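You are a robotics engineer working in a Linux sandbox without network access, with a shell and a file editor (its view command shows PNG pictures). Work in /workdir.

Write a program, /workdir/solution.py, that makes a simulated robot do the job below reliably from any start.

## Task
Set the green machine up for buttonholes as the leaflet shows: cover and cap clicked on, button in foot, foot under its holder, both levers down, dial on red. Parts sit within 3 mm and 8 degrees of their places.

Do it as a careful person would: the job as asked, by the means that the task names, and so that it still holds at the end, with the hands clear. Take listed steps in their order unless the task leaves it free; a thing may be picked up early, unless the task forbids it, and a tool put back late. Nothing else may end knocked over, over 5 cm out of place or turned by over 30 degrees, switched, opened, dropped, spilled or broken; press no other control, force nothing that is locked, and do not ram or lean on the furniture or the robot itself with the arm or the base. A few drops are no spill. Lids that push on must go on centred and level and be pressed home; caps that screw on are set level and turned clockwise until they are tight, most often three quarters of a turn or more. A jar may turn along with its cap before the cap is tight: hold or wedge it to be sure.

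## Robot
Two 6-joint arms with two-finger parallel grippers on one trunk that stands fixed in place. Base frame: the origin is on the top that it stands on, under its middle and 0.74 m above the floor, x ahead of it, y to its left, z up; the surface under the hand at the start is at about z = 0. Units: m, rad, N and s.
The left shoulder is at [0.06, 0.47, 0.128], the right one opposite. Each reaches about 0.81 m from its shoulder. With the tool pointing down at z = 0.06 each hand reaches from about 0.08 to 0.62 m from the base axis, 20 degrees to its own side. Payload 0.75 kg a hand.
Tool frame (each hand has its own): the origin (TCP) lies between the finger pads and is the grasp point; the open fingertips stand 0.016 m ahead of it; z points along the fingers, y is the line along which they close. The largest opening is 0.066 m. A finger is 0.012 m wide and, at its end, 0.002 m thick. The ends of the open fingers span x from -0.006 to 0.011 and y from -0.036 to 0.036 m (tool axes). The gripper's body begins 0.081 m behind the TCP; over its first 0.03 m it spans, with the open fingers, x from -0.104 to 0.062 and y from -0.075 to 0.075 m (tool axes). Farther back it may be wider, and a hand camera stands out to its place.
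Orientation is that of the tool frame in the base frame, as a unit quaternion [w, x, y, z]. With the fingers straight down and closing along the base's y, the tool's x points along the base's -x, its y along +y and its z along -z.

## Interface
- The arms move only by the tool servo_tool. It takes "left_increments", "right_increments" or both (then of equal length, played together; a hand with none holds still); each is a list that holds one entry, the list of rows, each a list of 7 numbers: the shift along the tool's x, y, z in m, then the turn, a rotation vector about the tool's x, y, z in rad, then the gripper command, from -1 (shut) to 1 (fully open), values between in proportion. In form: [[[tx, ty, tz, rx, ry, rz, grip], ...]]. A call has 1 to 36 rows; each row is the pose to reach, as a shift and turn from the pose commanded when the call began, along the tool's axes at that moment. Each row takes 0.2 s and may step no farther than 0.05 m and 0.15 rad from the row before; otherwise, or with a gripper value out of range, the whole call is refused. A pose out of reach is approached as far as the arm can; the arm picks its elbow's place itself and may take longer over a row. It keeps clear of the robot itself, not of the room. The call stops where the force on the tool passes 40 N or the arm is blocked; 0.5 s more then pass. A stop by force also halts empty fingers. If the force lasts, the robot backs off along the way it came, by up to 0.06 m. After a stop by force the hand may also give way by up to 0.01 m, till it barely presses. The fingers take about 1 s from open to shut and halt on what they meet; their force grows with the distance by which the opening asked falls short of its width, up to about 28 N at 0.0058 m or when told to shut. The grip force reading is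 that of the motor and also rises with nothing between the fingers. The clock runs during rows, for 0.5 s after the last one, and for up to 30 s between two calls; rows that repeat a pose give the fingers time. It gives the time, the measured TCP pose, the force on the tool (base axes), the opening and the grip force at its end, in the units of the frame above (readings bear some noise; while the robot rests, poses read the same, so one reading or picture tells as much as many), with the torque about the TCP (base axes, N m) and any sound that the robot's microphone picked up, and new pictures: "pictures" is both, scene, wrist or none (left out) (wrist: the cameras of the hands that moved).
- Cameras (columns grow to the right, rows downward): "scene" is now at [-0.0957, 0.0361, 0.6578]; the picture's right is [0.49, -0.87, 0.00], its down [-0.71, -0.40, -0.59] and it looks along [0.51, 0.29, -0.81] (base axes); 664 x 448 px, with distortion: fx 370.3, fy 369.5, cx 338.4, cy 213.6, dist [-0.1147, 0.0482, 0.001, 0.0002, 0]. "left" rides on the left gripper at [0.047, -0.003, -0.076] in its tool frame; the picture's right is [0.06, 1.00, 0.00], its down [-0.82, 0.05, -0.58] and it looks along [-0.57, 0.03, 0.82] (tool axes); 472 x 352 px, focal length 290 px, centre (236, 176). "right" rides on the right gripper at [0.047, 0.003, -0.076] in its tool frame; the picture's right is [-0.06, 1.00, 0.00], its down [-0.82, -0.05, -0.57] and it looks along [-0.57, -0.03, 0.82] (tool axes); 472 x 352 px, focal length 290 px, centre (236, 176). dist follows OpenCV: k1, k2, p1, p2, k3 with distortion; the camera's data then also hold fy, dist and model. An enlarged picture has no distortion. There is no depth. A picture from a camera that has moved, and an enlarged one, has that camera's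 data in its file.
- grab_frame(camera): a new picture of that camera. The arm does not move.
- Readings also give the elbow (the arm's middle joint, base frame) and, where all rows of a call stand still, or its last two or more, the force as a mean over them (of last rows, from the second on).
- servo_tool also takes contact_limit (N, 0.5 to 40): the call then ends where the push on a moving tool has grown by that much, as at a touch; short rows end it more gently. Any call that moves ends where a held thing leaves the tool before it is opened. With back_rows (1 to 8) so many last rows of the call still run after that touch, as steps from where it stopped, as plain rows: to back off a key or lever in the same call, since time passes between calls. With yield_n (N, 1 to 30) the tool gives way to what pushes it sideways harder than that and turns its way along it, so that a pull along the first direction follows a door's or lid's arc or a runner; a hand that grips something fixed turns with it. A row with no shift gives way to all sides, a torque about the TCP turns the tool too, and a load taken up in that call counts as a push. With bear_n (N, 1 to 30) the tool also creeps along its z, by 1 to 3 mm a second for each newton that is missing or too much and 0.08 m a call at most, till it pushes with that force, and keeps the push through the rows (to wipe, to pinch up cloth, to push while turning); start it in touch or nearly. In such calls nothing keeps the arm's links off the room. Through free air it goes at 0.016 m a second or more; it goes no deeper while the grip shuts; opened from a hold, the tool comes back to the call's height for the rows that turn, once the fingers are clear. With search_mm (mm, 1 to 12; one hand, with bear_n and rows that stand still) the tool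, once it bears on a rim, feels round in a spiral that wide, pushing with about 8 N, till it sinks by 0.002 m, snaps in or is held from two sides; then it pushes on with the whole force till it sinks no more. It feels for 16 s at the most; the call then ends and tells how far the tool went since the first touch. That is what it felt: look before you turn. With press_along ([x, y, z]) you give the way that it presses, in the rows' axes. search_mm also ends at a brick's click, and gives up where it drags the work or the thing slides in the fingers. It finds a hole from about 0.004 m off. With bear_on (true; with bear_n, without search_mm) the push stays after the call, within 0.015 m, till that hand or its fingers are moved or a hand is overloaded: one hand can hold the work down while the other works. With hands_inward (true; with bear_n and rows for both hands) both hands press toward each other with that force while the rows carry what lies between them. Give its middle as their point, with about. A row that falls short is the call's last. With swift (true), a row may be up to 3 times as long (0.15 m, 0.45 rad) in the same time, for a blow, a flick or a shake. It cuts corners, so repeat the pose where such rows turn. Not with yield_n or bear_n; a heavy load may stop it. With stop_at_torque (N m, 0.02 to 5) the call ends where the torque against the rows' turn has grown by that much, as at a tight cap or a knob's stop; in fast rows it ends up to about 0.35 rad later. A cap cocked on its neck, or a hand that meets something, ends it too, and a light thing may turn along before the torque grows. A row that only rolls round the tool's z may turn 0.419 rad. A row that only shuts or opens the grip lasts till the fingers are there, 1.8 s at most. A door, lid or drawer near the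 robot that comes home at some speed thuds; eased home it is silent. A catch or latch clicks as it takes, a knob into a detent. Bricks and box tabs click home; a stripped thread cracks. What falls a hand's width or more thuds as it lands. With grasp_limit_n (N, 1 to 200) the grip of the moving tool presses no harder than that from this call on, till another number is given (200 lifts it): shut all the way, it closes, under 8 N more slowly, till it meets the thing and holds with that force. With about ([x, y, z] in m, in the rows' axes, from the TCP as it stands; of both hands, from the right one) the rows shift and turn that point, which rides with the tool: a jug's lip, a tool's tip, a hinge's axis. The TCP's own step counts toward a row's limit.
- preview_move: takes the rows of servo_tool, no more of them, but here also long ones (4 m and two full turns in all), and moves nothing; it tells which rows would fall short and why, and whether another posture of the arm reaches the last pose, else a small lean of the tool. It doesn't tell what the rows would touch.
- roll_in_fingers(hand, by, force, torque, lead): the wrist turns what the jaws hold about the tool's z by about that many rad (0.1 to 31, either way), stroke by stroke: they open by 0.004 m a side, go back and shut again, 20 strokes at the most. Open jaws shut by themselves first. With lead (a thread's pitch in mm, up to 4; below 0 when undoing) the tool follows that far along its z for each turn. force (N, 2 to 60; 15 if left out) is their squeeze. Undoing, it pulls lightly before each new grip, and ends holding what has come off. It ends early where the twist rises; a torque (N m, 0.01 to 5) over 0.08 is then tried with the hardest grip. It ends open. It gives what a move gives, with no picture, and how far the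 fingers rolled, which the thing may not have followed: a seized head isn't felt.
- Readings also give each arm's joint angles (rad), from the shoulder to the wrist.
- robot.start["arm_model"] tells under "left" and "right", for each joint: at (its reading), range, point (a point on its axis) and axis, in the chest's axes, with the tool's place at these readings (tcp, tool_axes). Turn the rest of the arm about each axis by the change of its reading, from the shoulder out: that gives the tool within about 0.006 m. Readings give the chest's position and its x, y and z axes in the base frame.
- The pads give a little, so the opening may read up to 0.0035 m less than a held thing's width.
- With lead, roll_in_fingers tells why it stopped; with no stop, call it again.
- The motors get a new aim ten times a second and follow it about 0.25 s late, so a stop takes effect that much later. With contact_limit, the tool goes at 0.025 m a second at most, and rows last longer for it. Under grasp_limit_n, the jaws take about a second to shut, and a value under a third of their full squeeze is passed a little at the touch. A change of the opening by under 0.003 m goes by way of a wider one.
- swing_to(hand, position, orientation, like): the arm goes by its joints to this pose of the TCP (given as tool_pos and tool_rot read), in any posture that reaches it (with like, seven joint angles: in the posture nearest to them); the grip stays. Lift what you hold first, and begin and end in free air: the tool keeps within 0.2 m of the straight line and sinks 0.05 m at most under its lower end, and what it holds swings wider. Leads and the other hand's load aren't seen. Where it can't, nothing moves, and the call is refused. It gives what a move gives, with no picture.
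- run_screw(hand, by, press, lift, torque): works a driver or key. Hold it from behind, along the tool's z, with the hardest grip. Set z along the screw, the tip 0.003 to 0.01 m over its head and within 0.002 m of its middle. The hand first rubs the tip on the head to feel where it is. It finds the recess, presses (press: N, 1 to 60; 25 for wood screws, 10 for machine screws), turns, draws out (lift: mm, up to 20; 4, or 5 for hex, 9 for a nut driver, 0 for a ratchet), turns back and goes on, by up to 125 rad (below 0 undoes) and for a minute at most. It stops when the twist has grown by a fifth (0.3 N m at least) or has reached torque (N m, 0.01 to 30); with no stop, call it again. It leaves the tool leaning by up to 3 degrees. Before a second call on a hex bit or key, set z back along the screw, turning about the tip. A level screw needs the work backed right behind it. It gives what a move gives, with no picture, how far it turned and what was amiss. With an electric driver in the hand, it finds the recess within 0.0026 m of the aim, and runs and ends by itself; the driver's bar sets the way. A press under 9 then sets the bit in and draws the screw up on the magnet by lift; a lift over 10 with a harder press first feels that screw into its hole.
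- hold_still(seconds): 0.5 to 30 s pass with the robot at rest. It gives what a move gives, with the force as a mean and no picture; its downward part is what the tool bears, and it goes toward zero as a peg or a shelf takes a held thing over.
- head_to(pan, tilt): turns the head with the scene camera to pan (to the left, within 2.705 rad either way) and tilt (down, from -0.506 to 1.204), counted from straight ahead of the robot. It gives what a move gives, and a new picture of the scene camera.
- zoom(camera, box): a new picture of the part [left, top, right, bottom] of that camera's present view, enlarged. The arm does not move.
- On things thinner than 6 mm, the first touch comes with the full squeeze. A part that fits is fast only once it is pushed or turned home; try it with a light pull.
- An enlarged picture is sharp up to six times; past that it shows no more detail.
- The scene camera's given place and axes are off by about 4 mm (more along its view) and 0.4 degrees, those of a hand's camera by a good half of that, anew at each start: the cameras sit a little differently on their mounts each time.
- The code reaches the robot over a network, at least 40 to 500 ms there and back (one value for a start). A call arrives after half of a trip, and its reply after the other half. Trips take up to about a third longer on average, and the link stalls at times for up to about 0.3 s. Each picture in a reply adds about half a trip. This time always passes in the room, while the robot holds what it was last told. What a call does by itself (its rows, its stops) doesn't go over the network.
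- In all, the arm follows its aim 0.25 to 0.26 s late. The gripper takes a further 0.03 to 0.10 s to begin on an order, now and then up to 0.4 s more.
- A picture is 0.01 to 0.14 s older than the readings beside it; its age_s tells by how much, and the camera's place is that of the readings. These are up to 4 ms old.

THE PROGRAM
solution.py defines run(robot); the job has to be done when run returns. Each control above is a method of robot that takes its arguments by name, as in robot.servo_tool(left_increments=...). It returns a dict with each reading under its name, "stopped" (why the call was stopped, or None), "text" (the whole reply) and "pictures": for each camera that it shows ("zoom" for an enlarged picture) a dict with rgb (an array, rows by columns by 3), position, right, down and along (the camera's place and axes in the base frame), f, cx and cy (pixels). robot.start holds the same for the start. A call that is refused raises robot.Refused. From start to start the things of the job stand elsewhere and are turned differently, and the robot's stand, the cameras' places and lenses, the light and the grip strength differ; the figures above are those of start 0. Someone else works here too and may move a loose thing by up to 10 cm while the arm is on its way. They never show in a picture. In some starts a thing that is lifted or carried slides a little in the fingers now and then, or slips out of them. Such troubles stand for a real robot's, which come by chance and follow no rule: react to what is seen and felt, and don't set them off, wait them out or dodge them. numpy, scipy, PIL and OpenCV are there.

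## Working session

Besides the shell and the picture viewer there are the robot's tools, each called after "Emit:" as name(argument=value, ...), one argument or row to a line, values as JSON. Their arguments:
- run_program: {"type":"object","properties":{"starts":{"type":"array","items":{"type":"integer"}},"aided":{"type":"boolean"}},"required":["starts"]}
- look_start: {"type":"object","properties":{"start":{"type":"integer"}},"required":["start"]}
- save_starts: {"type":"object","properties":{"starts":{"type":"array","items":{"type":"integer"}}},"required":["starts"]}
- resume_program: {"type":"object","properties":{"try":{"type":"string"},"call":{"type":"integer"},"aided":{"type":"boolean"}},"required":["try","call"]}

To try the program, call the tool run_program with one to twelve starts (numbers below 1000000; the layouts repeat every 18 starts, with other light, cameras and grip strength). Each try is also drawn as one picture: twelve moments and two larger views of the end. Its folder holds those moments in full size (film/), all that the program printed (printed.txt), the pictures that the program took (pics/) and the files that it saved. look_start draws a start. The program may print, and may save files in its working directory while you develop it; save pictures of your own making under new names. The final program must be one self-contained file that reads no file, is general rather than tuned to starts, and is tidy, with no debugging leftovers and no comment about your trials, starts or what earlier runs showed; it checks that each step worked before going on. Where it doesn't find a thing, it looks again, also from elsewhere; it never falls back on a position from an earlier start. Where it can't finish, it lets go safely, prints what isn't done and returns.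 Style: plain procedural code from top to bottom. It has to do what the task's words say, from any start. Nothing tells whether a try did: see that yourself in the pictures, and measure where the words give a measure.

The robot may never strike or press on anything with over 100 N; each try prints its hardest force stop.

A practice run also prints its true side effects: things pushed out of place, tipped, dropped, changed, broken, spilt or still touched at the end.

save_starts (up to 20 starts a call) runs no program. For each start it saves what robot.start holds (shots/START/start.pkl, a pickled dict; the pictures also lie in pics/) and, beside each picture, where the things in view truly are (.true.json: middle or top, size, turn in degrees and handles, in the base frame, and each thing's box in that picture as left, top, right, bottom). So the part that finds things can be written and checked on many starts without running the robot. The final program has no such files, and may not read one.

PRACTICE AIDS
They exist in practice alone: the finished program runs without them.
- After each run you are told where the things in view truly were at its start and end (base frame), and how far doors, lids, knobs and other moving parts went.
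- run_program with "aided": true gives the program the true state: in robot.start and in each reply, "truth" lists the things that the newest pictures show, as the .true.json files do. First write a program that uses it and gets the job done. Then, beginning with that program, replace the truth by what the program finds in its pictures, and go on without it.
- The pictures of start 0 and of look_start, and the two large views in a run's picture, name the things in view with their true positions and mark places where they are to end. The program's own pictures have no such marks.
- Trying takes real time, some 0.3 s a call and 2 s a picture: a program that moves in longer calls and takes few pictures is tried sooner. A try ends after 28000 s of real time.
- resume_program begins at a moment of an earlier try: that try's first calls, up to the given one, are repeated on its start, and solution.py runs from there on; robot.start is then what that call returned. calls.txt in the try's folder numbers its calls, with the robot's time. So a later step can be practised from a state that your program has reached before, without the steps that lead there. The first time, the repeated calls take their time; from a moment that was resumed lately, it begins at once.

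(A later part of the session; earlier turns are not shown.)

```bash
cd /workdir; cat src/a_geom.py src/b_edges.py src/c_kin.py src/d_parts.py src/e_machine.py
```

```text
"""Sets the green sewing machine up for buttonholes, in the order of its leaflet.

Every thing is known by a small model of its edges. Fitting these models to the pictures tells
where the things are, where the hand truly is and how a part lies in the fingers.
Shapes are given in mm, all else in m and rad; poses are 4 x 4 matrices.
"""
import re

import cv2
import numpy as np
from scipy.spatial.transform import Rotation

MM = 0.001
DEG = np.pi / 180
X, Y, Z = np.eye(3)


# ---------------------------------------------------------------- poses

def unit(v):
    v = np.asarray(v, float)
    return v / np.maximum(np.linalg.norm(v, axis=-1, keepdims=True), 1e-12)


def pose(place=(0, 0, 0), turn=(0, 0, 0)):
    """The pose with this place and this turn (a matrix or a rotation vector)."""
    turn = np.asarray(turn, float)
    T = np.eye(4)
    T[:3, :3] = turn if turn.ndim == 2 else cv2.Rodrigues(turn)[0]
    T[:3, 3] = place
    return T


def inv(T):
    return pose(-T[:3, :3].T @ T[:3, 3], T[:3, :3].T)


def apply(T, points):
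    return np.asarray(points, float) @ T[:3, :3].T + T[:3, 3]


def turn_of(T):
    return Rotation.from_matrix(T[:3, :3]).as_rotvec()


def yaw_of(T):
    return np.arctan2(T[1, 0] - T[0, 1], T[0, 0] + T[1, 1])


def wrap(angle):
    return (angle + np.pi) % (2 * np.pi) - np.pi


def shifted(T, by):
    return pose(by) @ T


def turned(T, by, about):
    return pose(about, by) @ pose(-np.asarray(about)) @ T


def tool_axes(heading, lean=0.0):
    """Fingers down, the hand's camera facing heading, the fingertips leant that way by lean."""
    return (pose(turn=Z * heading) @ pose(turn=-Y * lean))[:3, :3] @ np.diag([-1.0, 1.0, -1.0])


# ---------------------------------------------------------------- edge models
# A row of a model: point, tangent, direction to the inside, outward normal of the face that has
# to be seen (or 0), the change of colour from outside to inside (or 0: any), radius of a limb.

ANY = (0, 0, 0)
DARK = (-0.58, -0.58, -0.58)
LIGHT = (0.58, 0.58, 0.58)
RED = (0.75, -0.55, -0.35)
CREAM = (0.95, -0.1, 0.1)
BLUE = (-0.7, 0.0, 0.7)
YELLOW = (0.3, 0.1, -0.9)
LABEL = (-0.2, -0.8, 0.55)


def edge_rows(points, tangents, inside, face, tone, limb=0.0):
    n = len(points)
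    columns = [np.asarray(points) * MM, unit(tangents), unit(inside), face, tone]
    return np.column_stack([np.broadcast_to(c, (n, 3)) for c in columns] + [np.full(n, limb * MM)])


def line(a, b, inside, face=Z, tone=ANY, step=2.5):
    a, b = np.array(a, float), np.array(b, float)
    n = max(2, int(np.linalg.norm(b - a) / step))
    return edge_rows(a + np.outer((np.arange(n) + 0.5) / n, b - a), b - a, inside, face, tone)


def circle(centre, radius, tone=ANY, face=Z, span=(0, 360), n=None):
    """A level circle; with face 'out' or 'in' it is seen only where its wall faces the camera."""
    n = n or int(np.clip(radius * 3.5, 14, 56) * (span[1] - span[0]) / 360 + 1)
    a = (span[0] + (np.arange(n) + 0.5) / n * (span[1] - span[0])) * DEG
    out = np.column_stack([np.cos(a), np.sin(a), 0 * a])
    if isinstance(face, str):
        face = out if face == 'out' else -out
    return edge_rows(np.asarray(centre) + radius * out, np.cross(Z, out), -out, face, tone)


def rectangle(low, high, tone=ANY, corner=0.5, step=2.5, face=None):
    """The sides of a rectangle that is level or faces the robot, less its corners."""
    low, high = np.array(low, float), np.array(high, float)
    flat = int(np.argmin(high - low))
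    face = (Z if flat == 2 else -X) if face is None else face
    rows = []
    for along in {0, 1, 2} - {flat}:
        across = 3 - flat - along
        for at, sign in ((low, 1), (high, -1)):
            a, b = at.copy(), at.copy()
            a[along], b[along] = low[along] + corner, high[along] - corner
            rows.append(line(a, b, sign * np.eye(3)[across], face, tone, step))
    return np.vstack(rows)


def limbs(centre, low, high, radius, tone=ANY, step=2.5):
    """The two outlines of an upright cylinder."""
    n = max(2, int((high - low) / step))
    points = [(*centre, z) for z in low + (np.arange(n) + 0.5) / n * (high - low)]
    return np.vstack([edge_rows(points, Z, X, ANY, tone, side * radius) for side in (1, -1)])


def moved(edges, T):
    edges = edges.copy()
    edges[:, 0:3] = apply(T, edges[:, 0:3])
    for k in (3, 6, 9):
        edges[:, k:k + 3] = edges[:, k:k + 3] @ T[:3, :3].T
    return edges


def disc(centre, radius, tone=ANY, span=(0, 360)):
    """A circle that faces the robot; its angles count from the top."""
    return moved(circle((0, 0, 0), radius, tone, span=span), pose(np.array(centre) * MM, -Y * np.pi / 2))


def box(x, y, z):
    return np.array([[x[0], y[0], z[0]], [x[1], y[1], z[1]]], float) * MM


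def drum(radius, low, high, centre=(0, 0)):
    return np.array([*centre, radius, low, high], float) * MM


def model(edges, boxes=(), drums=()):
    """Edges, with the boxes and upright cylinders that make up the thing's bulk."""
    return {'edges': np.vstack(edges), 'boxes': list(boxes), 'drums': list(drums)}


def hidden(shape, points, eye):
    """Which points the shape hides from the eye, all in the shape's own frame."""
    ray = eye - points
    ray[np.abs(ray) < 1e-9] = 1e-9
    skin, least = 0.6 * MM, 1.5 * MM / np.linalg.norm(ray, axis=1)
    out = np.zeros(len(points), bool)
    for low, high in shape['boxes']:
        a, b = (low + skin - points) / ray, (high - skin - points) / ray
        out |= np.minimum(np.maximum(a, b).min(1), 1) - np.maximum(np.minimum(a, b).max(1), 0) > least
    for cx, cy, radius, low, high in shape['drums']:
        off = points[:, :2] - (cx, cy)
        square = (ray[:, :2] ** 2).sum(1)
        middle = -(off * ray[:, :2]).sum(1) / square
        half = np.sqrt(np.maximum(middle ** 2 - ((off ** 2).sum(1) - (radius - skin) ** 2) / square, 0))
        a, b = (low + skin - points[:, 2]) / ray[:, 2], (high - skin - points[:, 2]) / ray[:, 2]
        enter = np.maximum(np.maximum(middle - half, np.minimum(a, b)), 0)
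        out |= np.minimum(np.minimum(middle + half, np.maximum(a, b)), 1) - enter > least
    return out


# ---------------------------------------------------------------- fitting models to pictures
# A view holds a picture, its lens, the camera's pose and the things that may stand in the way.

WAYS, RIM = 24, 64


def make_view(picture, camera):
    rgb, f, centre = picture['rgb'], picture['f'], np.array([picture['cx'], picture['cy']]) - 0.5
    if picture.get('dist') is not None:
        lens, plain = (np.array([[f, 0, centre[0]], [0, fy, centre[1]], [0, 0, 1]]) for fy in (picture['fy'], f))
        rgb = cv2.undistort(rgb, lens, np.array(picture['dist'], float), None, plain)
    return {'rgb': rgb, 'log': np.log(rgb.astype(np.float32) + 24), 'camera': camera, 'f': f, 'centre': centre,
            'screens': [], 'mask': None, 'cache': {}}


def camera_of(picture):
    axes = np.column_stack([picture['right'], picture['down'], picture['along']])
    return pose(picture['position'], Rotation.from_matrix(axes).as_matrix())


def project(view, points):
    d = apply(inv(view['camera']), points)
    return view['centre'] + view['f'] * d[..., :2] / np.maximum(d[..., 2:], 1e-3)


def on_level(view, pixels, height):
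    """The points at this height that the pixels show."""
    flat = (np.asarray(pixels, float) - view['centre']) / view['f']
    ray = np.concatenate([flat, np.ones_like(flat[..., :1])], -1) @ view['camera'][:3, :3].T
    eye = view['camera'][:3, 3]
    return eye + ray * ((height - eye[2]) / np.minimum(ray[..., 2:], -1e-6))


def in_sight(view, pixels, margin=3):
    h, w = view['rgb'].shape[:2]
    ok = ((pixels > margin) & (pixels < (w - 1 - margin, h - 1 - margin))).all(1)
    if view['mask'] is not None:
        ok[ok] = view['mask'][pixels[ok, 1].astype(int), pixels[ok, 0].astype(int)] == 0
    return ok


def outline(view, shape, T, margin=3):
    """The edge points that the view should show: in space, in the picture, their normals, their tones."""
    e = shape['edges']
    eye = apply(inv(T), view['camera'][:3, 3])
    points, inside = e[:, 0:3].copy(), e[:, 6:9].copy()
    limb = e[:, 15] != 0
    side = unit(np.cross(e[limb, 3:6], eye - points[limb])) * e[limb, 15:]
    points[limb] += side
    inside[limb] = -unit(side)
    facing = (e[:, 9:12] * unit(eye - points)).sum(1)
    ok = ((facing > 0.22) | ~e[:, 9:12].any(1)) & ~hidden(shape, points, eye)
    world = apply(T, points)
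    for other, place in view['screens']:
        if other is not shape:
            ok &= ~hidden(other, apply(inv(place), world), apply(inv(place), view['camera'][:3, 3]))
    pixels = project(view, world)
    along = unit(project(view, apply(T, points + 1e-4 * e[:, 3:6])) - pixels)
    normals = along[:, ::-1] * (1, -1)
    normals *= np.where(((project(view, apply(T, points + 1e-4 * inside)) - pixels) * normals).sum(1) < 0, -1, 1)[:, None]
    ok &= in_sight(view, pixels, margin) & (apply(inv(view['camera']), world)[:, 2] > 0.02)
    return world[ok], pixels[ok], normals[ok], e[ok, 12:15]


def slopes(view, shrink):
    """The picture's colour gradients, at a fraction of its size."""
    if shrink not in view['cache']:
        image = cv2.GaussianBlur(view['log'], (0, 0), 0.9 * shrink)[::shrink, ::shrink]
        view['cache'][shrink] = [cv2.Sobel(image, cv2.CV_32F, *d, scale=0.125) for d in ((1, 0), (0, 1))]
    return view['cache'][shrink]


def strength(across, along, tone):
    """How much of an edge of that tone the gradients across and along it show."""
    any_tone = ~tone.any(-1)
    plain = np.sqrt((across ** 2).sum(-1))
    return (np.where(any_tone, 0.8 * plain, (across * tone).sum(-1))
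            - 0.7 * np.sqrt((along ** 2).sum(-1)) * np.where(any_tone, 1.0, 0.6))


def response(view, shrink, way, tone):
    """Where the picture has an edge of that tone whose normal points that many steps round; with a blank rim."""
    key = (shrink, way if any(tone) else way % (WAYS // 2), tone)
    if key not in view['cache']:
        gx, gy = slopes(view, shrink)
        a, b = np.float32([np.cos(way * 2 * np.pi / WAYS), np.sin(way * 2 * np.pi / WAYS)])
        s = np.maximum(strength(gx * a + gy * b, gy * a - gx * b, np.float32(tone)), 0).astype(np.float32)
        if view['mask'] is not None:
            s[view['mask'][::shrink, ::shrink] > 0] = 0
        view['cache'][key] = np.pad((255 * s / (s + 0.035)).astype(np.uint8), RIM + 1)
    return view['cache'][key]


def shift_scores(view, shape, T, reach, shrink):
    """How well the outline matches when it is shifted by up to reach pixels."""
    _, pixels, normals, tones = outline(view, shape, T)
    n = min(int(np.ceil(reach / shrink)), RIM)
    total = np.zeros((2 * n + 1, 2 * n + 1), np.uint16)
    if len(pixels) < 8:
        return total.astype(np.float32)
    chosen = np.linspace(0, len(pixels) - 1, min(len(pixels), 160)).astype(int)
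    corners = np.round(pixels[chosen] / shrink).astype(int) + RIM + 1 - n
    ways = np.round(np.arctan2(normals[chosen, 1], normals[chosen, 0]) / (2 * np.pi) * WAYS).astype(int) % WAYS
    for (u, v), way, tone in zip(corners.tolist(), ways.tolist(), tones[chosen].tolist()):
        total += response(view, shrink, way, tuple(tone))[v:v + 2 * n + 1, u:u + 2 * n + 1]
    return total / np.float32(255 * len(chosen))


def nearest_edges(view, pixels, normals, tones, reach):
    """The way from each point along its normal to the best edge, and how clear that edge is."""
    steps = np.arange(-reach - 1, reach + 1.01, 0.5, dtype=np.float32)
    grid = (pixels[:, None] + steps[None, :, None] * normals[:, None]).astype(np.float32)
    gx, gy = (cv2.remap(g, grid[..., 0], grid[..., 1], cv2.INTER_CUBIC) for g in slopes(view, 1))
    a, b = normals[:, 0, None, None], normals[:, 1, None, None]
    s = strength(gx * a + gy * b, gy * a - gx * b, tones[:, None])
    peak = (s[:, 1:-1] >= s[:, :-2]) & (s[:, 1:-1] >= s[:, 2:]) & (s[:, 1:-1] > 0)
    clear = np.where(peak, s[:, 1:-1] / (np.abs(s[:, 1:-1]) + 0.025), 0)
    best = np.argmax(clear * np.exp(-0.5 * (steps[1:-1] / reach) ** 2), 1)
    i = np.arange(len(best))
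    before, at, after = s[i, best], s[i, best + 1], s[i, best + 2]
    way = steps[best + 1] + 0.25 * np.clip((after - before) / np.maximum(2 * at - before - after, 1e-6), -1, 1)
    return way, clear[i, best]


def freedoms(about, shift, turn, axes=np.eye(3)):
    """Ways in which a pose may be off: columns of shift and turn, one standard deviation each."""
    shift, turn = np.broadcast_to(shift, 3), np.broadcast_to(turn, 3)
    columns = [np.r_[a * s, 0, 0, 0] for a, s in zip(axes.T, shift) if s]
    columns += [np.r_[np.cross(about, a), a] * t for a, t in zip(axes.T, turn) if t]
    return np.array(columns).reshape(-1, 6).T


def pixel_motion(view, world, free):
    """How the pixels of these points move with each freedom."""
    moves = free[:3].T[None] + np.cross(free[3:].T[None], world[:, None])
    moves = moves @ view['camera'][:3, :3]
    d = apply(inv(view['camera']), world)[:, None]
    return view['f'] * (moves[..., :2] - moves[..., 2:] * d[..., :2] / d[..., 2:]) / d[..., 2:]


def displaced(T, twist):
    """The pose after a small motion, which is carried out about the pose's own origin."""
    place = T[:3, 3]
    return shifted(turned(T, twist[3:], place), twist[:3] + np.cross(twist[3:], place))


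def refine(views, shape, T, free, start=None, reaches=(6, 4, 3, 2, 2)):
    """Draws the model onto the edges near it. Gives its pose, the share of its edges that were met, how far
    it went along each freedom, and the covariance of that."""
    x = np.zeros(free.shape[1]) if start is None else start.copy()
    met, normal_matrix = 0.0, np.eye(len(x))
    for reach in reaches:
        rows, ways, clears = [], [], []
        for view in views:
            world, pixels, normals, tones = outline(view, shape, displaced(T, free @ x))
            if len(world):
                way, clear = nearest_edges(view, pixels, normals, tones, reach)
                rows.append((pixel_motion(view, world, free) * normals[:, None]).sum(-1))
                ways.append(way)
                clears.append(clear)
        if sum(map(len, ways)) < 10:
            return T, 0.0, 0 * x, np.eye(len(x))
        J, way, clear = np.vstack(rows), np.concatenate(ways), np.concatenate(clears)
        step = np.zeros(len(x))
        for scale in (reach / 2, reach / 3, reach / 4, reach / 4):
            weight = clear ** 2 / (1 + ((way - J @ step) / scale) ** 2) ** 2 / max(1.0, reach / 2) ** 2
            normal_matrix = (J.T * weight) @ J + np.eye(len(x))
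            step = np.linalg.solve(normal_matrix, (J.T * weight) @ way - x)
        x += step
        met = float(np.mean(np.minimum(clear / 0.45, 1) * np.exp(-0.5 * ((way - J @ step) / 0.9) ** 2)))
    return displaced(T, free @ x), met, x, np.linalg.inv(normal_matrix)


def fit(view, shape, T, free, reach, guesses=None, tries=3):
    """Seeks the model within reach pixels of its pose, or of several guesses at it, and refines the best finds.
    A guess is a pose and a start among the freedoms."""
    shrink = int(np.clip(round(reach / 14), 1, 4))
    finds = []
    for guess, start in guesses or [(T, np.zeros(free.shape[1]))]:
        scores = shift_scores(view, shape, displaced(guess, free @ start), reach, shrink)
        tops = (scores == cv2.dilate(scores, np.ones((5, 5)))) & (scores > 0.85 * scores.max())
        for v, u in np.argwhere(tops):
            finds.append((-scores[v, u], len(finds), guess, start, (np.array([u, v]) - len(scores) // 2) * shrink))
    best = (T, 0.0, np.zeros(free.shape[1]), np.eye(free.shape[1]))
    for _, _, guess, start, shift in sorted(finds)[:tries]:
        middle = outline(view, shape, displaced(guess, free @ start))[0].mean(0, keepdims=True)
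        motion = pixel_motion(view, middle, free)[0]
        start = start + motion @ np.linalg.solve(motion.T @ motion + 0.01 * np.eye(2), shift)
        found = refine([view], shape, guess, free, start, (3 + 2 * shrink, 3 + shrink, 4, 3, 3, 2, 2))
        best = max(best, found, key=lambda f: f[1])
    return best


def spread(view, shape, T, free, most):
    """Starts among the freedoms that cover the changes of the outline's form, which no shift makes up for."""
    world = outline(view, shape, T)[0]
    starts = [np.zeros(free.shape[1])]
    if len(world) >= 8:
        motion = pixel_motion(view, world, free)
        form = (motion - motion.mean(0)).transpose(0, 2, 1).reshape(-1, free.shape[1]) / np.sqrt(len(world))
        _, sizes, ways = np.linalg.svd(form, full_matrices=False)
        for size, way in zip(sizes[:4], ways):
            n = min(int(size * 0.8), 4)
            starts = [s + way * k * 5.6 / (2 * n + 1) for s in starts for k in range(-n, n + 1)]
    return [(T, s) for s in sorted(starts, key=np.linalg.norm)[:most]]


# ---------------------------------------------------------------- the arms' geometry

UPPER_ARM, FOREARM, HAND, ELBOW_SET = 0.30585, 0.3, 0.1997, 0.1959
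JOINT_LOW = np.array([-3.054, -1.815, 0.30, -3.054, -1.832, -3.054])
JOINT_HIGH = np.array([3.054, 1.221, 3.106, 3.054, 2.199, 3.054])
SHOULDER = {'left': np.array([0.06, 0.47, 0.128]), 'right': np.array([0.06, -0.47, 0.128])}
MIRROR = {'left': np.array([-1, 1, 1, -1, 1, -1]), 'right': np.ones(6)}
OTHER = {'left': 'right', 'right': 'left'}


def links(hand, q):
    """The frames of the six joints (each turns about its z or y) and, last, of the tool.
    Two more numbers after the angles shift the whole arm along x and y."""
    frames = [pose(SHOULDER[hand] + np.r_[q[6:], 0, 0, 0][:3], Z * q[0])]
    elbow = UPPER_ARM * np.array([np.sin(ELBOW_SET), 0, np.cos(ELBOW_SET)])
    for place, turn in ((0, Y * q[1]), (elbow, Y * q[2]), (0, Z * q[3]), (Z * FOREARM, Y * q[4]), (0, Z * q[5])):
        frames.append(frames[-1] @ pose(place, turn))
    return frames + [frames[-1] @ pose(Z * HAND)]


def joint_twists(hand, q):
    """How the tool moves with each joint: columns of shift (at the base's origin) and turn."""
    frames = links(hand, q)[:6]
    axes = [frame[:3, k] for frame, k in zip(frames, (2, 1, 1, 2, 1, 2))]
    return np.array([np.r_[np.cross(frame[:3, 3], axis), axis] for frame, axis in zip(frames, axes)]).T


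def joints_for(hand, T):
    """The joint angles for a tool pose, elbow up and wrist bent forward; None if it is too far."""
    wrist = T[:3, 3] - HAND * T[:3, 2] - SHOULDER[hand]
    out, far = np.hypot(wrist[0], wrist[1]), np.linalg.norm(wrist)
    cosine = (far ** 2 - UPPER_ARM ** 2 - FOREARM ** 2) / (2 * UPPER_ARM * FOREARM)
    if abs(cosine) > 1:
        return None
    bend = np.arccos(cosine)
    upper = np.arctan2(out, wrist[2]) - np.arctan2(FOREARM * np.sin(bend), UPPER_ARM + FOREARM * cosine)
    q = [np.arctan2(wrist[1], wrist[0]), upper - ELBOW_SET, bend + ELBOW_SET]
    R = (pose(turn=Z * q[0]) @ pose(turn=Y * (q[1] + q[2])))[:3, :3].T @ T[:3, :3]
    return np.array(q + [np.arctan2(R[1, 2], R[0, 2]), np.arccos(np.clip(R[2, 2], -1, 1)), np.arctan2(R[2, 1], -R[2, 0])])


# ---------------------------------------------------------------- the loose things
# Each has its origin under its middle and is turned as it sits on the machine, whose front faces -x.

def opposite(tone):
    return tuple(-c for c in tone)


def around(count, distance, height, first=0):
    return [(distance * np.cos(a), distance * np.sin(a), height) for a in first * DEG + np.arange(count) * 2 * np.pi / count]


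def foot_edges():
    edges = [rectangle((-65.3, -10.5, 9), (-49.1, 10.5, 9), ANY, 1.5, 1.2),
             circle((49.5, 0, 6.8), 10.4, span=(-48, 48)), circle((49.5, 0, 6.8), 10.4, span=(132, 228)),
             rectangle((-4, 10.5, 9), (0, 15, 9), step=1.5), rectangle((14, 10.5, 9), (18, 15, 9), step=1.5),
             line((-34.7, -2.5, 5), (-34.7, 2.5, 5), X, Z, LIGHT), line((-33.3, -2.5, 5), (-33.3, 2.5, 5), -X, Z, LIGHT)]
    for x, half, z, inside, face in ((65.5, 10, 6.8, -X, Z), (33.6, 10, 6.8, X, Z), (65.5, 10, 0, -X, X), (-65.3, 10, 0, X, -X),
                                     (13.7, 7, 2.9, X, Z), (-24.3, 7, 1.1, -X, Z), (-43.4, 7, 1.1, X, Z)):
        edges.append(line((x, -half, z), (x, half, z), inside, face))
    for side in (Y, -Y):
        for x0, x1, y, z, inside, face in ((-63, 64, 10.5, 0, -side, side), (-46, 31, 10.5, 4.45, -side, Z),
                                           (-46, 31, 7.5, 4.45, side, Z), (-22, 13, 7.5, 0, side, -side),
                                           (34, 42, 10.5, 6.8, -side, Z), (57, 65, 10.5, 6.8, -side, Z)):
            edges.append(line((x0, y * side[1], z), (x1, y * side[1], z), inside, face, step=3.5))
    return edges


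SHAPES = {
    'basket': model([circle((0, 0, 14), 17.25), circle((0, 0, 14), 12.2), circle((0, 0, 12.6), 10.7),
                     circle((0, 0, 0.5), 17.5, DARK, 'out'), limbs((0, 0), 1, 13, 17.5, DARK),
                     circle((0, -20.2, 5.3), 1.9, LIGHT), rectangle((-3.5, -22.8, 5.3), (3.5, -15, 5.3), step=1)],
                    [box((-3.5, 3.5), (-22.8, -17), (0, 5.3))], [drum(17.5, 0, 14)]),
    'bobbin': model([circle((0, 0, 12), 10), circle((0, 0, 12), 3.15, DARK), circle((0, 0, 0), 10, ANY, 'out'),
                     limbs((0, 0), 1.5, 10.5, 9.4, RED, 1.5)] + [circle(c, 1.95, RED, n=8) for c in around(6, 6.73, 12, 30)],
                    drums=[drum(10, 0, 12)]),
    'cover': model([rectangle((-21.7, -32.6, 2.5), (21.7, 32.6, 2.5), ANY, 1),
                    rectangle((-19.1, -13.1, 11), (-13.4, 13.1, 11), ANY, 1, 1.5),
                    line((-19.1, -13, 2.5), (-19.1, 13, 2.5), X, -X), line((-13.4, -13, 2.5), (-13.4, 13, 2.5), -X, X)],
                   [box((-19.1, -13.4), (-13.1, 13.1), (0, 11)), box((-21.7, 21.7), (-32.6, 32.6), (1.3, 2.5))]),
    'cam': model([circle((0, 0, 15), 17.7), circle((0, 0, 15), 5.4, DARK, span=(-125, 125)), circle((0, 0, 5), 17.7, ANY, 'out'),
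                  line((-3.3, -3.5, 15), (-3.3, 3.5, 15), X, Z, DARK, 1),
                  rectangle((-13.55, -7.95, 15), (-7.6, 7.95, 15), LABEL, 0.3, 1.5),
                  rectangle((-11.3, -5.65, 15), (-9.9, 5.65, 15), opposite(LABEL), 0.1, 2)]
                 + [circle((0, 0, 5), radius, YELLOW, span=(a + middle - 7, a + middle + 7), n=3)
                    for a in range(0, 360, 40) for radius, middle in ((24, 0), (21.6, 20))],
                 drums=[drum(17.7, 0, 15), drum(24, 0, 5)]),
    'spindle': model([circle((0, 0, 20.6), 13), circle((0, 0, 12.5), 13, ANY, 'out'), limbs((0, 0), 13, 20, 13, ANY, 1.5),
                      limbs((0, 0), 24, 88, 2.7), circle((0, 0, 90), 1.8), limbs((0, 0), 1, 11, 3.8, ANY, 1.5)],
                     drums=[drum(13, 12.5, 20.6), drum(2.7, 20, 90), drum(3.8, 0, 13)]),
    'felt': model([circle((0, 0, 4), 14), circle((0, 0, 4), 3.5, DARK), circle((0, 0, 0), 14, ANY, 'out')],
                  drums=[drum(14, 0, 4)]),
    'reel': model([circle((0, 0, 54), 14.95), circle((0, 0, 54), 12.8, RED), circle((0, 0, 54), 5.4, opposite(RED)),
                   circle((0, 0, 52.9), 3.45, DARK), limbs((0, 0), 4, 50, 14.6, RED), circle((0, 0, 0), 15, ANY, 'out'),
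                   circle((0, 0, 2.2), 14.6, ANY, 'out')], drums=[drum(15, 0, 54)]),
    'cap': model([circle((0, 0, 2.8), 14.1), circle((0, 0, 0), 14.1, ANY, 'out'), circle((0, 0, 15), 7.5),
                  circle((0, 0, 15), 3, DARK), limbs((0, 0), 4, 14, 8.1, ANY, 1.5)],
                 drums=[drum(8.1, 0, 15), drum(14.1, 0, 2.8)]),
    'foot': model(foot_edges(), [box((-65.5, -49), (-10.5, 10.5), (0, 9)), box((-49, 34), (7.5, 10.5), (0, 4.5)),
                                 box((-49, 34), (-10.5, -7.5), (0, 4.5)), box((33.6, 39), (-10.5, 10.5), (0, 6.8)),
                                 box((60, 65.5), (-10.5, 10.5), (0, 6.8)), box((13.7, 65.5), (-10.5, 10.5), (0, 2.9)),
                                 box((-4, 0), (10.5, 15), (0, 9)), box((14, 18), (10.5, 15), (0, 9))]),
    'button': model([circle((0, 0, 3), 9.95, BLUE), circle((0, 0, 5), 8)]
                    + [circle(c, 0.9, DARK, n=6) for c in around(4, 3.1, 4, 45)], drums=[drum(10, 0, 4.5)]),
    'rest': model([rectangle((-22, -90, 5.6), (22, 90, 5.6), DARK, 2, 5), rectangle((-14.5, 47.5, 20), (14.5, 76, 20), ANY, 1),
                   circle((0, 62, 20), 4.3, DARK)],
                  [box((-22, 22), (-90, 90), (0, 5.6)), box((-14.5, 14.5), (47.5, 76), (0, 20)),
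                   box((-16.2, 16.2), (-4.5, 4.5), (0, 14)), box((-16.2, 16.2), (-66.8, -57.8), (0, 14))]),
}


# ---------------------------------------------------------------- the machine
# Its origin is on the table under the middle of the well.

BED, FLOOR, TOP = 72.4, 55.5, 236.5
DIAL_AXIS, LIFTER_AXIS = np.array([-30.7, -194.1, 156]) * MM, np.array([22, -45, 151]) * MM
DIAL_TURN, LIFTER_TURN, TRIP_TRAVEL = 120 * DEG, 55 * DEG, 36 * MM

SHAPES['machine'] = model(
    [rectangle((-21.7, -32.8, BED), (21.7, 32.8, BED)), rectangle((-19.7, -30.8, BED - 2.7), (19.7, 30.8, BED - 2.7), DARK),
     circle((0, 0, 59.85), 20, LIGHT, span=(-70, 250)), circle((0, 0, 59.85), 17.8, DARK, span=(-70, 250)),
     circle((0, -27, 55.7), 1.9, LIGHT), rectangle((21.7, -33.1, BED), (65.2, 33.1, BED)),
     circle((57.1, -28.1, BED), 3), circle((57.1, 26, BED), 3),
     rectangle((12.7, -146.1, 182.2), (12.7, -46.1, 222.7), CREAM, 5, 4), rectangle((12.7, 1, 150.3), (12.7, 2.9, 226.7), DARK, 0.2, 4),
     rectangle((-11.3, -230.1, 104.1), (-11.3, -158.2, 204.7), CREAM, 6, 4), disc((7.2, -12.1, 196.4), 10),
     rectangle((-11.3, -224.2, 165.1), (-11.3, -218, 177.4), RED),
     circle((45.2, -96.1, TOP + 0.3), 24.86, CREAM), circle((45.2, -96.1, TOP + 10.2), 5, span=(-120, 120)),
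     circle((47, -190, TOP), 7.8), circle((47, -190, TOP), 4, DARK)]
    + [rectangle((26.1, y - 1, BED), (48, y + 1, BED), DARK) for y in (6.1, 2.05, -2.1, -6.15)],
    [box((-29, -21.7), (-243, 62), (0, BED)), box((21.7, 98), (-243, 62), (0, BED)),
     box((-29, 98), (32.8, 62), (0, BED)), box((-29, 98), (-243, -32.8), (0, BED)), box((-29, 98), (-40, 40), (0, FLOOR)),
     box((12.7, 82), (-236, 21), (172, TOP)), box((12.7, 82), (-45, 21), (142, TOP)), box((7.2, 13), (-21, -3), (187, 206)),
     box((-11.3, 82), (-236, -152), (BED, 220)), box((12, 82), (-262, -236), (150, 226)),
     box((29, 37), (-11, 4), (114, 142)), box((34, 45), (-2.5, 2.5), (83.5, 90)), box((43, 58), (-4, 15), (88, 108)),
     box((24, 46), (62, 80), (0, 6))],
    [drum(5, TOP, TOP + 10.2, (45.2, -96.1)), drum(0.8, 92, 114, (32.5, 0)), drum(3.5, 108, 142, (48.5, 2))])

SHAPES['dial'] = model([rectangle((0, -1.25, 6), (0, 1.25, 18.2), RED, 0.2, 1), rectangle((0, -3.7, -18.2), (0, 3.7, 18.2), ANY, 1, 3)],
                       [box((0, 14), (-5, 5), (-20, 20)), box((14, 19), (-19, 19), (-19, 19))])
SHAPES['lifter'] = model([line((-6.35, a, za), (-6.35, b, zb), inside, -X) for a, za, b, zb, inside in (
    (-3, 5.7, -29, 5.7, -Z), (-3, -3.6, -29, -3.6, Z), (-29, 5.7, -52.5, 9.8, -Z), (-29, -3.6, -54.5, 0.5, Z), (-54.5, 1.5, -53.5, 9, Y))],
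    [box((-6.5, 7), (-30, 0), (-3.6, 5.7)), box((-6.5, 7), (-54.5, -30), (-2, 8.5))])
SHAPES['trip'] = model([rectangle((71.1, 14, 134.5), (85.3, 45.2, 134.5), ANY, 1.5), line((71.1, 16, 126.5), (71.1, 43, 126.5), Z, -X, RED),
                        line((73, 45.2, 126.5), (83, 45.2, 126.5), Z, Y, RED)],
                       [box((71, 85.3), (14, 45.2), (126.5, 134.5)), box((78, 83), (11, 16), (114, 127))])
SHAPES['leaflet'] = model([rectangle((0, -210, 2), (0, 210, 306), ANY, 3, 8, ANY)], [box((0, 20), (-210, 210), (0, 306))])
LEAFLET_SLANT = pose((-0.097, 0, 0), Y * 30 * DEG)


def control_pose(name, share):
    """A control's pose on the machine, that share of the way from its start to its end."""
    return {'dial': pose(DIAL_AXIS, X * DIAL_TURN * (share - 0.5)), 'lifter': pose(LIFTER_AXIS, X * LIFTER_TURN * share),
            'trip': pose(-Z * TRIP_TRAVEL * share)}[name]
```

```bash
cd /workdir; cat src/f_survey.py src/g_bulk.py
```

```text
# ---------------------------------------------------------------- finding things anywhere in a picture

PARTS = ['cam', 'bobbin', 'reel', 'button', 'felt', 'foot', 'basket', 'spindle', 'cap', 'cover']
LEVELS = {'felt': (14 * MM, 0.0), 'button': (14 * MM, 0.0)}
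SYMMETRY = {'bobbin': 6, 'button': 4, 'spindle': 0, 'felt': 0, 'reel': 0, 'cap': 0}
SURE = {'foot': 0.62, 'spindle': 0.62, 'cover': 0.62, 'cap': 0.57, 'felt': 0.55, 'basket': 0.52}
SCAN_TURNS = {'cam': 18, 'bobbin': 2, 'foot': 90, 'cover': 48}
PATCHES = {'basket': (around(8, 14.7, 14), (-0.6, -0.17, 0.28)), 'bobbin': (around(6, 6.73, 12, 30), (-0.5, 0.5, 0.12)),
           'cover': ([(-16.2, y, 11) for y in (-9, -3, 3, 9)], (-0.3, -0.18, 0.3)),
           'cam': (around(12, 17.7, 10), (-0.3, 0.13, -0.62)), 'spindle': (around(8, 9, 20.6), (0.33, -0.15, 0.21)),
           'felt': (around(8, 9, 4), (-0.73, 0.42, 0.35)), 'reel': (around(8, 9, 54), (-0.45, 0.55, 0.11)),
           'cap': (around(8, 11.5, 2.8), (0.28, -0.14, 0.2)), 'button': (around(8, 6, 4.5), (-0.4, -0.3, 0.6)),
           'foot': ([(x, y, z) for x, z in ((-57, 9), (24, 2.9), (49, 2.9)) for y in (-4, 4)], (0.1, -0.2, 0.31))}


def level_freedoms(T, shift, turn):
    return freedoms(T[:3, 3], (shift, shift, 0), (0, 0, turn))


def lens(view):
    return np.array([[view['f'], 0, view['centre'][0]], [0, view['f'], view['centre'][1]], [0, 0, 1]])


def stitched(wide, tiles):
    """One large view out of enlarged parts of a view."""
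    f = tiles[0]['f']
    rims = np.vstack([(np.array([(0, 0), t['rgb'].shape[1::-1]]) - t['centre']) * f / t['f'] for t in tiles])
    centre, size = -rims.min(0), np.ptp(rims, axis=0).astype(int)
    rgb = np.zeros((size[1], size[0], 3), np.uint8)
    for view in [wide] + tiles[::-1]:
        change = lens({'f': f, 'centre': centre}) @ np.linalg.inv(lens(view))
        cv2.warpAffine(view['rgb'], change[:2], size, rgb, cv2.INTER_CUBIC, cv2.BORDER_TRANSPARENT)
    return make_view({'rgb': rgb, 'f': f, 'cx': centre[0] + 0.5, 'cy': centre[1] + 0.5}, wide['camera'])


def corners(shape):
    """The corner points of each of a shape's solids."""
    ring = np.array(around(12, 1, 0))
    return ([np.array(np.meshgrid(*b.T)).reshape(3, -1).T for b in shape['boxes']]
            + [np.vstack([ring * r + (x, y, z) for z in heights]) for x, y, r, *heights in shape['drums']] + shape.get('hulls', []))


def covered(view, things, grow=3):
    """The pixels that these things (pairs of shape and pose) take up."""
    mask = np.zeros(view['rgb'].shape[:2], np.uint8)
    for shape, T in things:
        for points in corners(shape):
            points = apply(T, points)
            if apply(inv(view['camera']), points)[:, 2].min() > 0.005:
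                cv2.fillConvexPoly(mask, cv2.convexHull(np.round(project(view, points)).astype(np.int32)), 1)
    return cv2.dilate(mask, np.ones((2 * grow + 1,) * 2, np.uint8))


def cropped(view, shape, T, margin):
    """The part of the view round a thing."""
    pixels = project(view, apply(T, shape['edges'][:, :3]))
    size = view['rgb'].shape[1::-1]
    low = np.clip(pixels.min(0) - margin, 0, np.subtract(size, 8)).astype(int)
    high = np.clip(pixels.max(0) + margin, low + 8, size).astype(int)
    part = np.s_[low[1]:high[1], low[0]:high[0]]
    return {**view, 'rgb': view['rgb'][part], 'log': view['log'][part], 'centre': view['centre'] - low, 'cache': {},
            'mask': None if view['mask'] is None else view['mask'][part]}


def shown(view, shape, T):
    """The share of the model's outline that lies in plain sight."""
    whole = outline({**view, 'screens': [], 'mask': None, 'f': 0.1, 'centre': np.array([4, 4.0])}, shape, T, 0)[0]
    return len(outline(view, shape, T)[0]) / max(len(whole), 1)


def colour_map(view, name):
    """How well each pixel's colour fits the part's, measured against the table's."""
    pixels = project(view, np.mgrid[0:0.5:0.015, -0.15:0.52:0.015, 0:1].reshape(3, -1).T)
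    pixels = np.round(pixels[in_sight(view, pixels)]).astype(int)
    table = np.median(view['log'][pixels[:, 1], pixels[:, 0]] if len(pixels) else view['log'][::9, ::9].reshape(-1, 3), 0)
    red, green, blue = cv2.split(cv2.GaussianBlur(view['log'], (0, 0), 0.8) - table)
    off = sum(((c - wanted) / tolerance) ** 2 for c, wanted, tolerance in
              zip((green, red - green, blue - green), PATCHES[name][1], (0.7, 0.28, 0.28)))
    return np.exp(-0.5 * off ** 2)


def patch_pixels(view, name, T):
    points = np.array(PATCHES[name][0]) * MM
    pixels = project(view, apply(T, points[~hidden(SHAPES[name], points, apply(inv(T), view['camera'][:3, 3]))]))
    return pixels[in_sight(view, pixels)]


def scan(view, name, colours, allowed):
    """Upright poses at which the part's outline and colour show in the view, with their scores."""
    level, count = LEVELS.get(name, [0.0])[0], SCAN_TURNS.get(name, 1)
    cells = np.round(np.array(view['rgb'].shape[1::-1]) / 170).astype(int)
    size = view['rgb'].shape[1::-1] / cells
    colours = np.pad(cv2.dilate(colours, np.ones((3, 3)))[::2, ::2], RIM + 1)
    finds = []
    for middle in (np.array(list(np.ndindex(*cells))) + 0.5) * size:
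        if not allowed(on_level(view, middle + size * (np.array(list(np.ndindex(5, 5))) - 2) / 4, level)).any():
            continue
        for turn in np.arange(count) * 2 * np.pi / max(SYMMETRY.get(name, 1), 1) / count:
            T = pose(on_level(view, middle, level), Z * turn)
            scores = shift_scores(view, SHAPES[name], T, size.max() / 2 + 4, 2)
            n = len(scores)
            spots = np.round(patch_pixels(view, name, T) / 2).astype(int) + RIM + 1 - n // 2
            scores *= 0.2 + sum(colours[v:v + n, u:u + n] for u, v in spots) / max(len(spots), 1)
            if scores.max() < 0.02:
                break
            for _ in range(2):
                _, score, _, (u, v) = cv2.minMaxLoc(scores)
                finds.append((score, pose(on_level(view, middle + (np.array([u, v]) - n // 2) * 2, level), Z * turn)))
                cv2.circle(scores, (u, v), 8, 0, -1)
    return [find for find in sorted(finds, key=lambda find: -find[0]) if allowed(find[1][None, :3, 3])[0]]


def best_turn(view, shape, T, count):
    """The pose turned about its upright axis to where it fits best."""
    tries = [T @ pose(turn=Z * a) for a in np.arange(count) * 2 * np.pi / count]
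    tries.sort(key=lambda turn: -shift_scores(view, shape, turn, 1, 1).max())
    return max((refine([view], shape, turn, level_freedoms(turn, 0.001, 0.06), None, (3, 2, 2))[:2] for turn in tries[:5]),
               key=lambda find: find[1])


def on_table(places):
    return ((places[:, :2] > (-0.03, -0.2)) & (places[:, :2] < (0.62, 0.6))).all(1)


def seek(view, name, things, allowed=on_table):
    """Where a loose part stands, wherever that is in the view, and how well it fits."""
    shape, colours = SHAPES[name], colour_map(view, name)
    others = {other: T for other, T in things.items() if other != name}

    def free(places):
        ok = allowed(places)
        for other, T in others.items():
            if other in ('machine', 'leaflet', 'reel'):
                ok &= ~hidden(SHAPES[other], apply(inv(T), places + 0.01 * Z), apply(inv(T), view['camera'][:3, 3]))
            if other in PARTS and 'cover' not in (name, other):
                ok &= np.linalg.norm((places - T[:3, 3])[:, :2], axis=1) > 0.017
        return ok

    best, tried = (None, 0.0), []
    for _, T in scan(view, name, colours, free):
        if len(tried) < 9 and best[1] < 0.66 and sum(np.linalg.norm(T[:3, 3] - place) < 0.01 for place in tried) < 2:
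            tried.append(T[:3, 3])
            part = {**cropped(view, shape, T, 30), 'screens': [(SHAPES[other], T) for other, T in others.items()]}
            guesses = [pose(on_level(view, project(view, T[:3, 3]), level), T[:3, :3]) for level in LEVELS.get(name, [0.0])]
            T, met = max((fit(part, shape, T, level_freedoms(T, 0.005, 0.08 * (name in SCAN_TURNS)), 10, tries=2)[:2] for T in guesses),
                         key=lambda find: find[1] + 5 * find[0][2, 3])
            finds = [(T, met)]
            if name in ('foot', 'cover'):
                finds.append(best_turn(part, shape, T @ pose(turn=Z * np.pi), 1))
            elif SYMMETRY.get(name, 1) and met > 0.3:
                finds = [best_turn(part, shape, T, 72)]
            for T, met in finds:
                spots = np.round(patch_pixels(view, name, T)).astype(int)
                if len(spots):
                    met *= np.sqrt(min(1, shown(part, shape, T) / 0.7) * np.percentile(colours[spots[:, 1], spots[:, 0]], 60))
                    best = max(best, (T, met), key=lambda find: find[1])
    return best


def seek_fixture(view, name, xs, ys, slant=np.eye(4)):
    """Where the machine or the leaflet stands within these spans; both face the robot."""
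    guesses = [pose((x, y, 0), Z * turn * DEG) @ slant
               for x in np.arange(*xs, 0.05) for y in np.arange(*ys, 0.05) for turn in range(-9, 10, 3)]
    guesses = [T for T in guesses if shown(view, SHAPES[name], T) > 0.55]
    guesses.sort(key=lambda T: -shift_scores(view, SHAPES[name], T, 16, 1).max())
    return max([fit(view, SHAPES[name], T, level_freedoms(T, 0.03, 0.04), 16, tries=2)[:2] for T in guesses[:8]] + [(None, 0.0)],
               key=lambda find: find[1])


# ---------------------------------------------------------------- the robot's bulk
# It is made of balls: rows of centre and radius.

TIP = np.array([3.5, 0, 16]) * MM
WIDEST = 0.066


def finger_section(depth, gap, side):
    """A finger's least and greatest x and y, that many mm from its tip."""
    inner, outer = gap / MM / 2 + 0.098 * depth, gap / MM / 2 + min(2.8 + 0.39 * depth, 23)
    return (-1.3 - 0.36 * min(depth, 50), 8.3 + 0.21 * depth + 0.45 * np.clip(depth - 32, 0, 28)), (side * inner, side * outer)


def fingers(gap):
    """The fingers' edges as the hand's camera sees them, and their hulls."""
    edges, hulls = [], []
    for side in (1, -1):
        ((back, front), (inner, outer)), (x, y) = finger_section(0, gap, side), finger_section(30, gap, side)
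        edges += [line((front, outer, 16), (x[1], y[1], -14), -X, ANY, DARK, 2), line((back, inner, 16), (x[0], y[0], -14), side * Y, ANY, DARK, 2),
                  line((back, inner, 16), (front, inner, 16), side * Y, ANY, DARK, 0.8)]
        hulls.append(np.array([(x, y, 16 - d) for d in (0, 32) for x in finger_section(d, gap, side)[0]
                               for y in finger_section(d, gap, side)[1]] + [(-22, inner + side * 6, -46)]) * MM)
        hulls.append(np.array([(x, inner + side * y, z) for x, z in ((15, -16), (-14, -16), (-22, -50), (31, -44), (28, -62))
                               for y in (-z * 0.098 + 1, 15)]) * MM)
        hulls.append(np.array([(x, inner + side * y, z) for x, z in ((20, -44), (-22, -44), (28, -62)) for y in (15, 60)]) * MM)
    return {**model(edges), 'hulls': hulls}


def box_balls(low, high, radius):
    """Small balls along a box's edges and over its faces."""
    low, high = low + 0.7 * radius, np.maximum(high - 0.7 * radius, low + 0.7 * radius)
    steps = [np.linspace(a, b, int(np.ceil((b - a) / (2.2 * radius))) + 1) for a, b in zip(low, high)]
    points = np.array(np.meshgrid(*steps)).reshape(3, -1).T
    points = points[((points == low) | (points == high)).any(1)]
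    return np.column_stack([points, np.full(len(points), radius)])


def finger_balls(gap):
    rows = []
    for side in (1, -1):
        for depth in (1.4, 3.5, 6.5, 10, 14, 19, 25, 32, 40, 50, 62, 74):
            (back, front), (inner, outer) = finger_section(depth, gap, side)
            radius = abs(outer - inner) / 2
            rows += [(x, (inner + outer) / 2, 16 - depth, radius) for x in np.linspace(back + 0.8 * radius, front - 0.8 * radius, 4)]
    return np.array(rows) * MM


def part_balls(name):
    """Balls that stand for a held part."""
    rows = [box_balls(low, high, np.clip((high - low).min() / 1.4, 1.5 * MM, 3 * MM)) for low, high in SHAPES[name]['boxes']]
    for x, y, radius, low, high in SHAPES[name]['drums']:
        size = min(radius, (high - low) / 2, 4 * MM)
        heights = np.linspace(low + size, high - size, int((high - low) / size / 2) + 1)
        rows.append([(x + a, y + b, z, size) for z in heights for a, b, _ in around(12 if radius > size else 1, radius - size, 0)])
    return np.vstack(rows)


BODY = np.vstack([box_balls(*b, radius * MM) for b, radius in (
    (box((-14, 30), (-75, 75), (-92, -64)), 8), (box((-25, 28), (-30, 30), (-135, -90)), 10), (box((28, 62), (-9, 9), (-111, -76)), 6),
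    (box((-108, -55), (-23, 23), (-138, -95)), 7), (box((-55, -25), (-15, 15), (-138, -115)), 8))]
    + [[(0, 0, -z * MM, 0.037) for z in (150, 175, 200)]])


# The robot itself keeps these balls of the hand off the middle of the arm's base.
GUARD = np.array([(0, 33, -35, 146), (0, -33, -35, 146), (0, 43, -99, 160), (0, -43, -99, 160), (-66, 0, -103, 134)]) * MM


def moved_balls(T, balls):
    return np.column_stack([apply(T, balls[:, :3]), balls[:, 3:]])


def arm_balls(hand, q):
    """The upper arm and the forearm."""
    frames = links(hand, q)
    shoulder, elbow, wrist = (frames[k][:3, 3] for k in (1, 2, 4))
    points = np.vstack([np.linspace(shoulder, elbow, 7)[2:], np.linspace(elbow, wrist, 10)[1:]])
    return np.column_stack([points, np.r_[np.full(4, 0.055), 0.06, 0.05, 0.05, np.full(7, 0.036)]])


def distances(shape, points):
    """How far each point, given in the shape's frame, lies outside it."""
    out = np.full(len(points), 1.0)
    for low, high in shape['boxes']:
        d = np.maximum(low - points, points - high)
        out = np.minimum(out, np.sqrt((np.maximum(d, 0) ** 2).sum(1)) + np.minimum(d.max(1), 0))
    for x, y, radius, low, high in shape['drums']:
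        a, b = np.hypot(points[:, 0] - x, points[:, 1] - y) - radius, np.maximum(low - points[:, 2], points[:, 2] - high)
        out = np.minimum(out, np.hypot(np.maximum(a, 0), np.maximum(b, 0)) + np.minimum(np.maximum(a, b), 0))
    return out


def room_for(balls, obstacles, table=0.0):
    """How far each ball is from the table and from the obstacles (pairs of shape and pose), up to 0.05 m."""
    room = np.minimum(balls[:, 2] - balls[:, 3] - table, 0.05)
    for shape, T in obstacles:
        if 'bounds' not in shape:
            points = np.vstack(corners(shape))
            shape['bounds'] = points.min(0), points.max(0)
        points = (balls[:, :3] - T[:3, 3]) @ T[:3, :3]
        near = np.maximum(shape['bounds'][0] - points, points - shape['bounds'][1]).max(1) < balls[:, 3] + room
        if near.any():
            room[near] = np.minimum(room[near], distances(shape, points[near]) - balls[near, 3])
    return room


# The robot's own stands; the walls, and the space to the right of the machine, which holds other people's things.
SHAPES['stands'] = model([np.zeros((0, 16))], [box((-150, 0), (435, 505), (0, 70)), box((-150, 0), (-505, -435), (0, 70))],
                         [drum(r, 0, top, (60, y)) for y in (470, -470) for r, top in ((104, 12), (68, 85), (50, 160))]
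                         + [drum(48, 0, 45), drum(28, 0, 700)])
SHAPES['others'] = model([np.zeros((0, 16))], [box((-190, 30), (-430, -245), (0, 20)), box((-55, 220), (-670, -280), (0, 110)),
                                               box((165, 500), (-730, -210), (0, 290)), box((390, 500), (-900, 900), (0, 900)),
                                               box((-900, 500), (-900, -735), (0, 900))])
```

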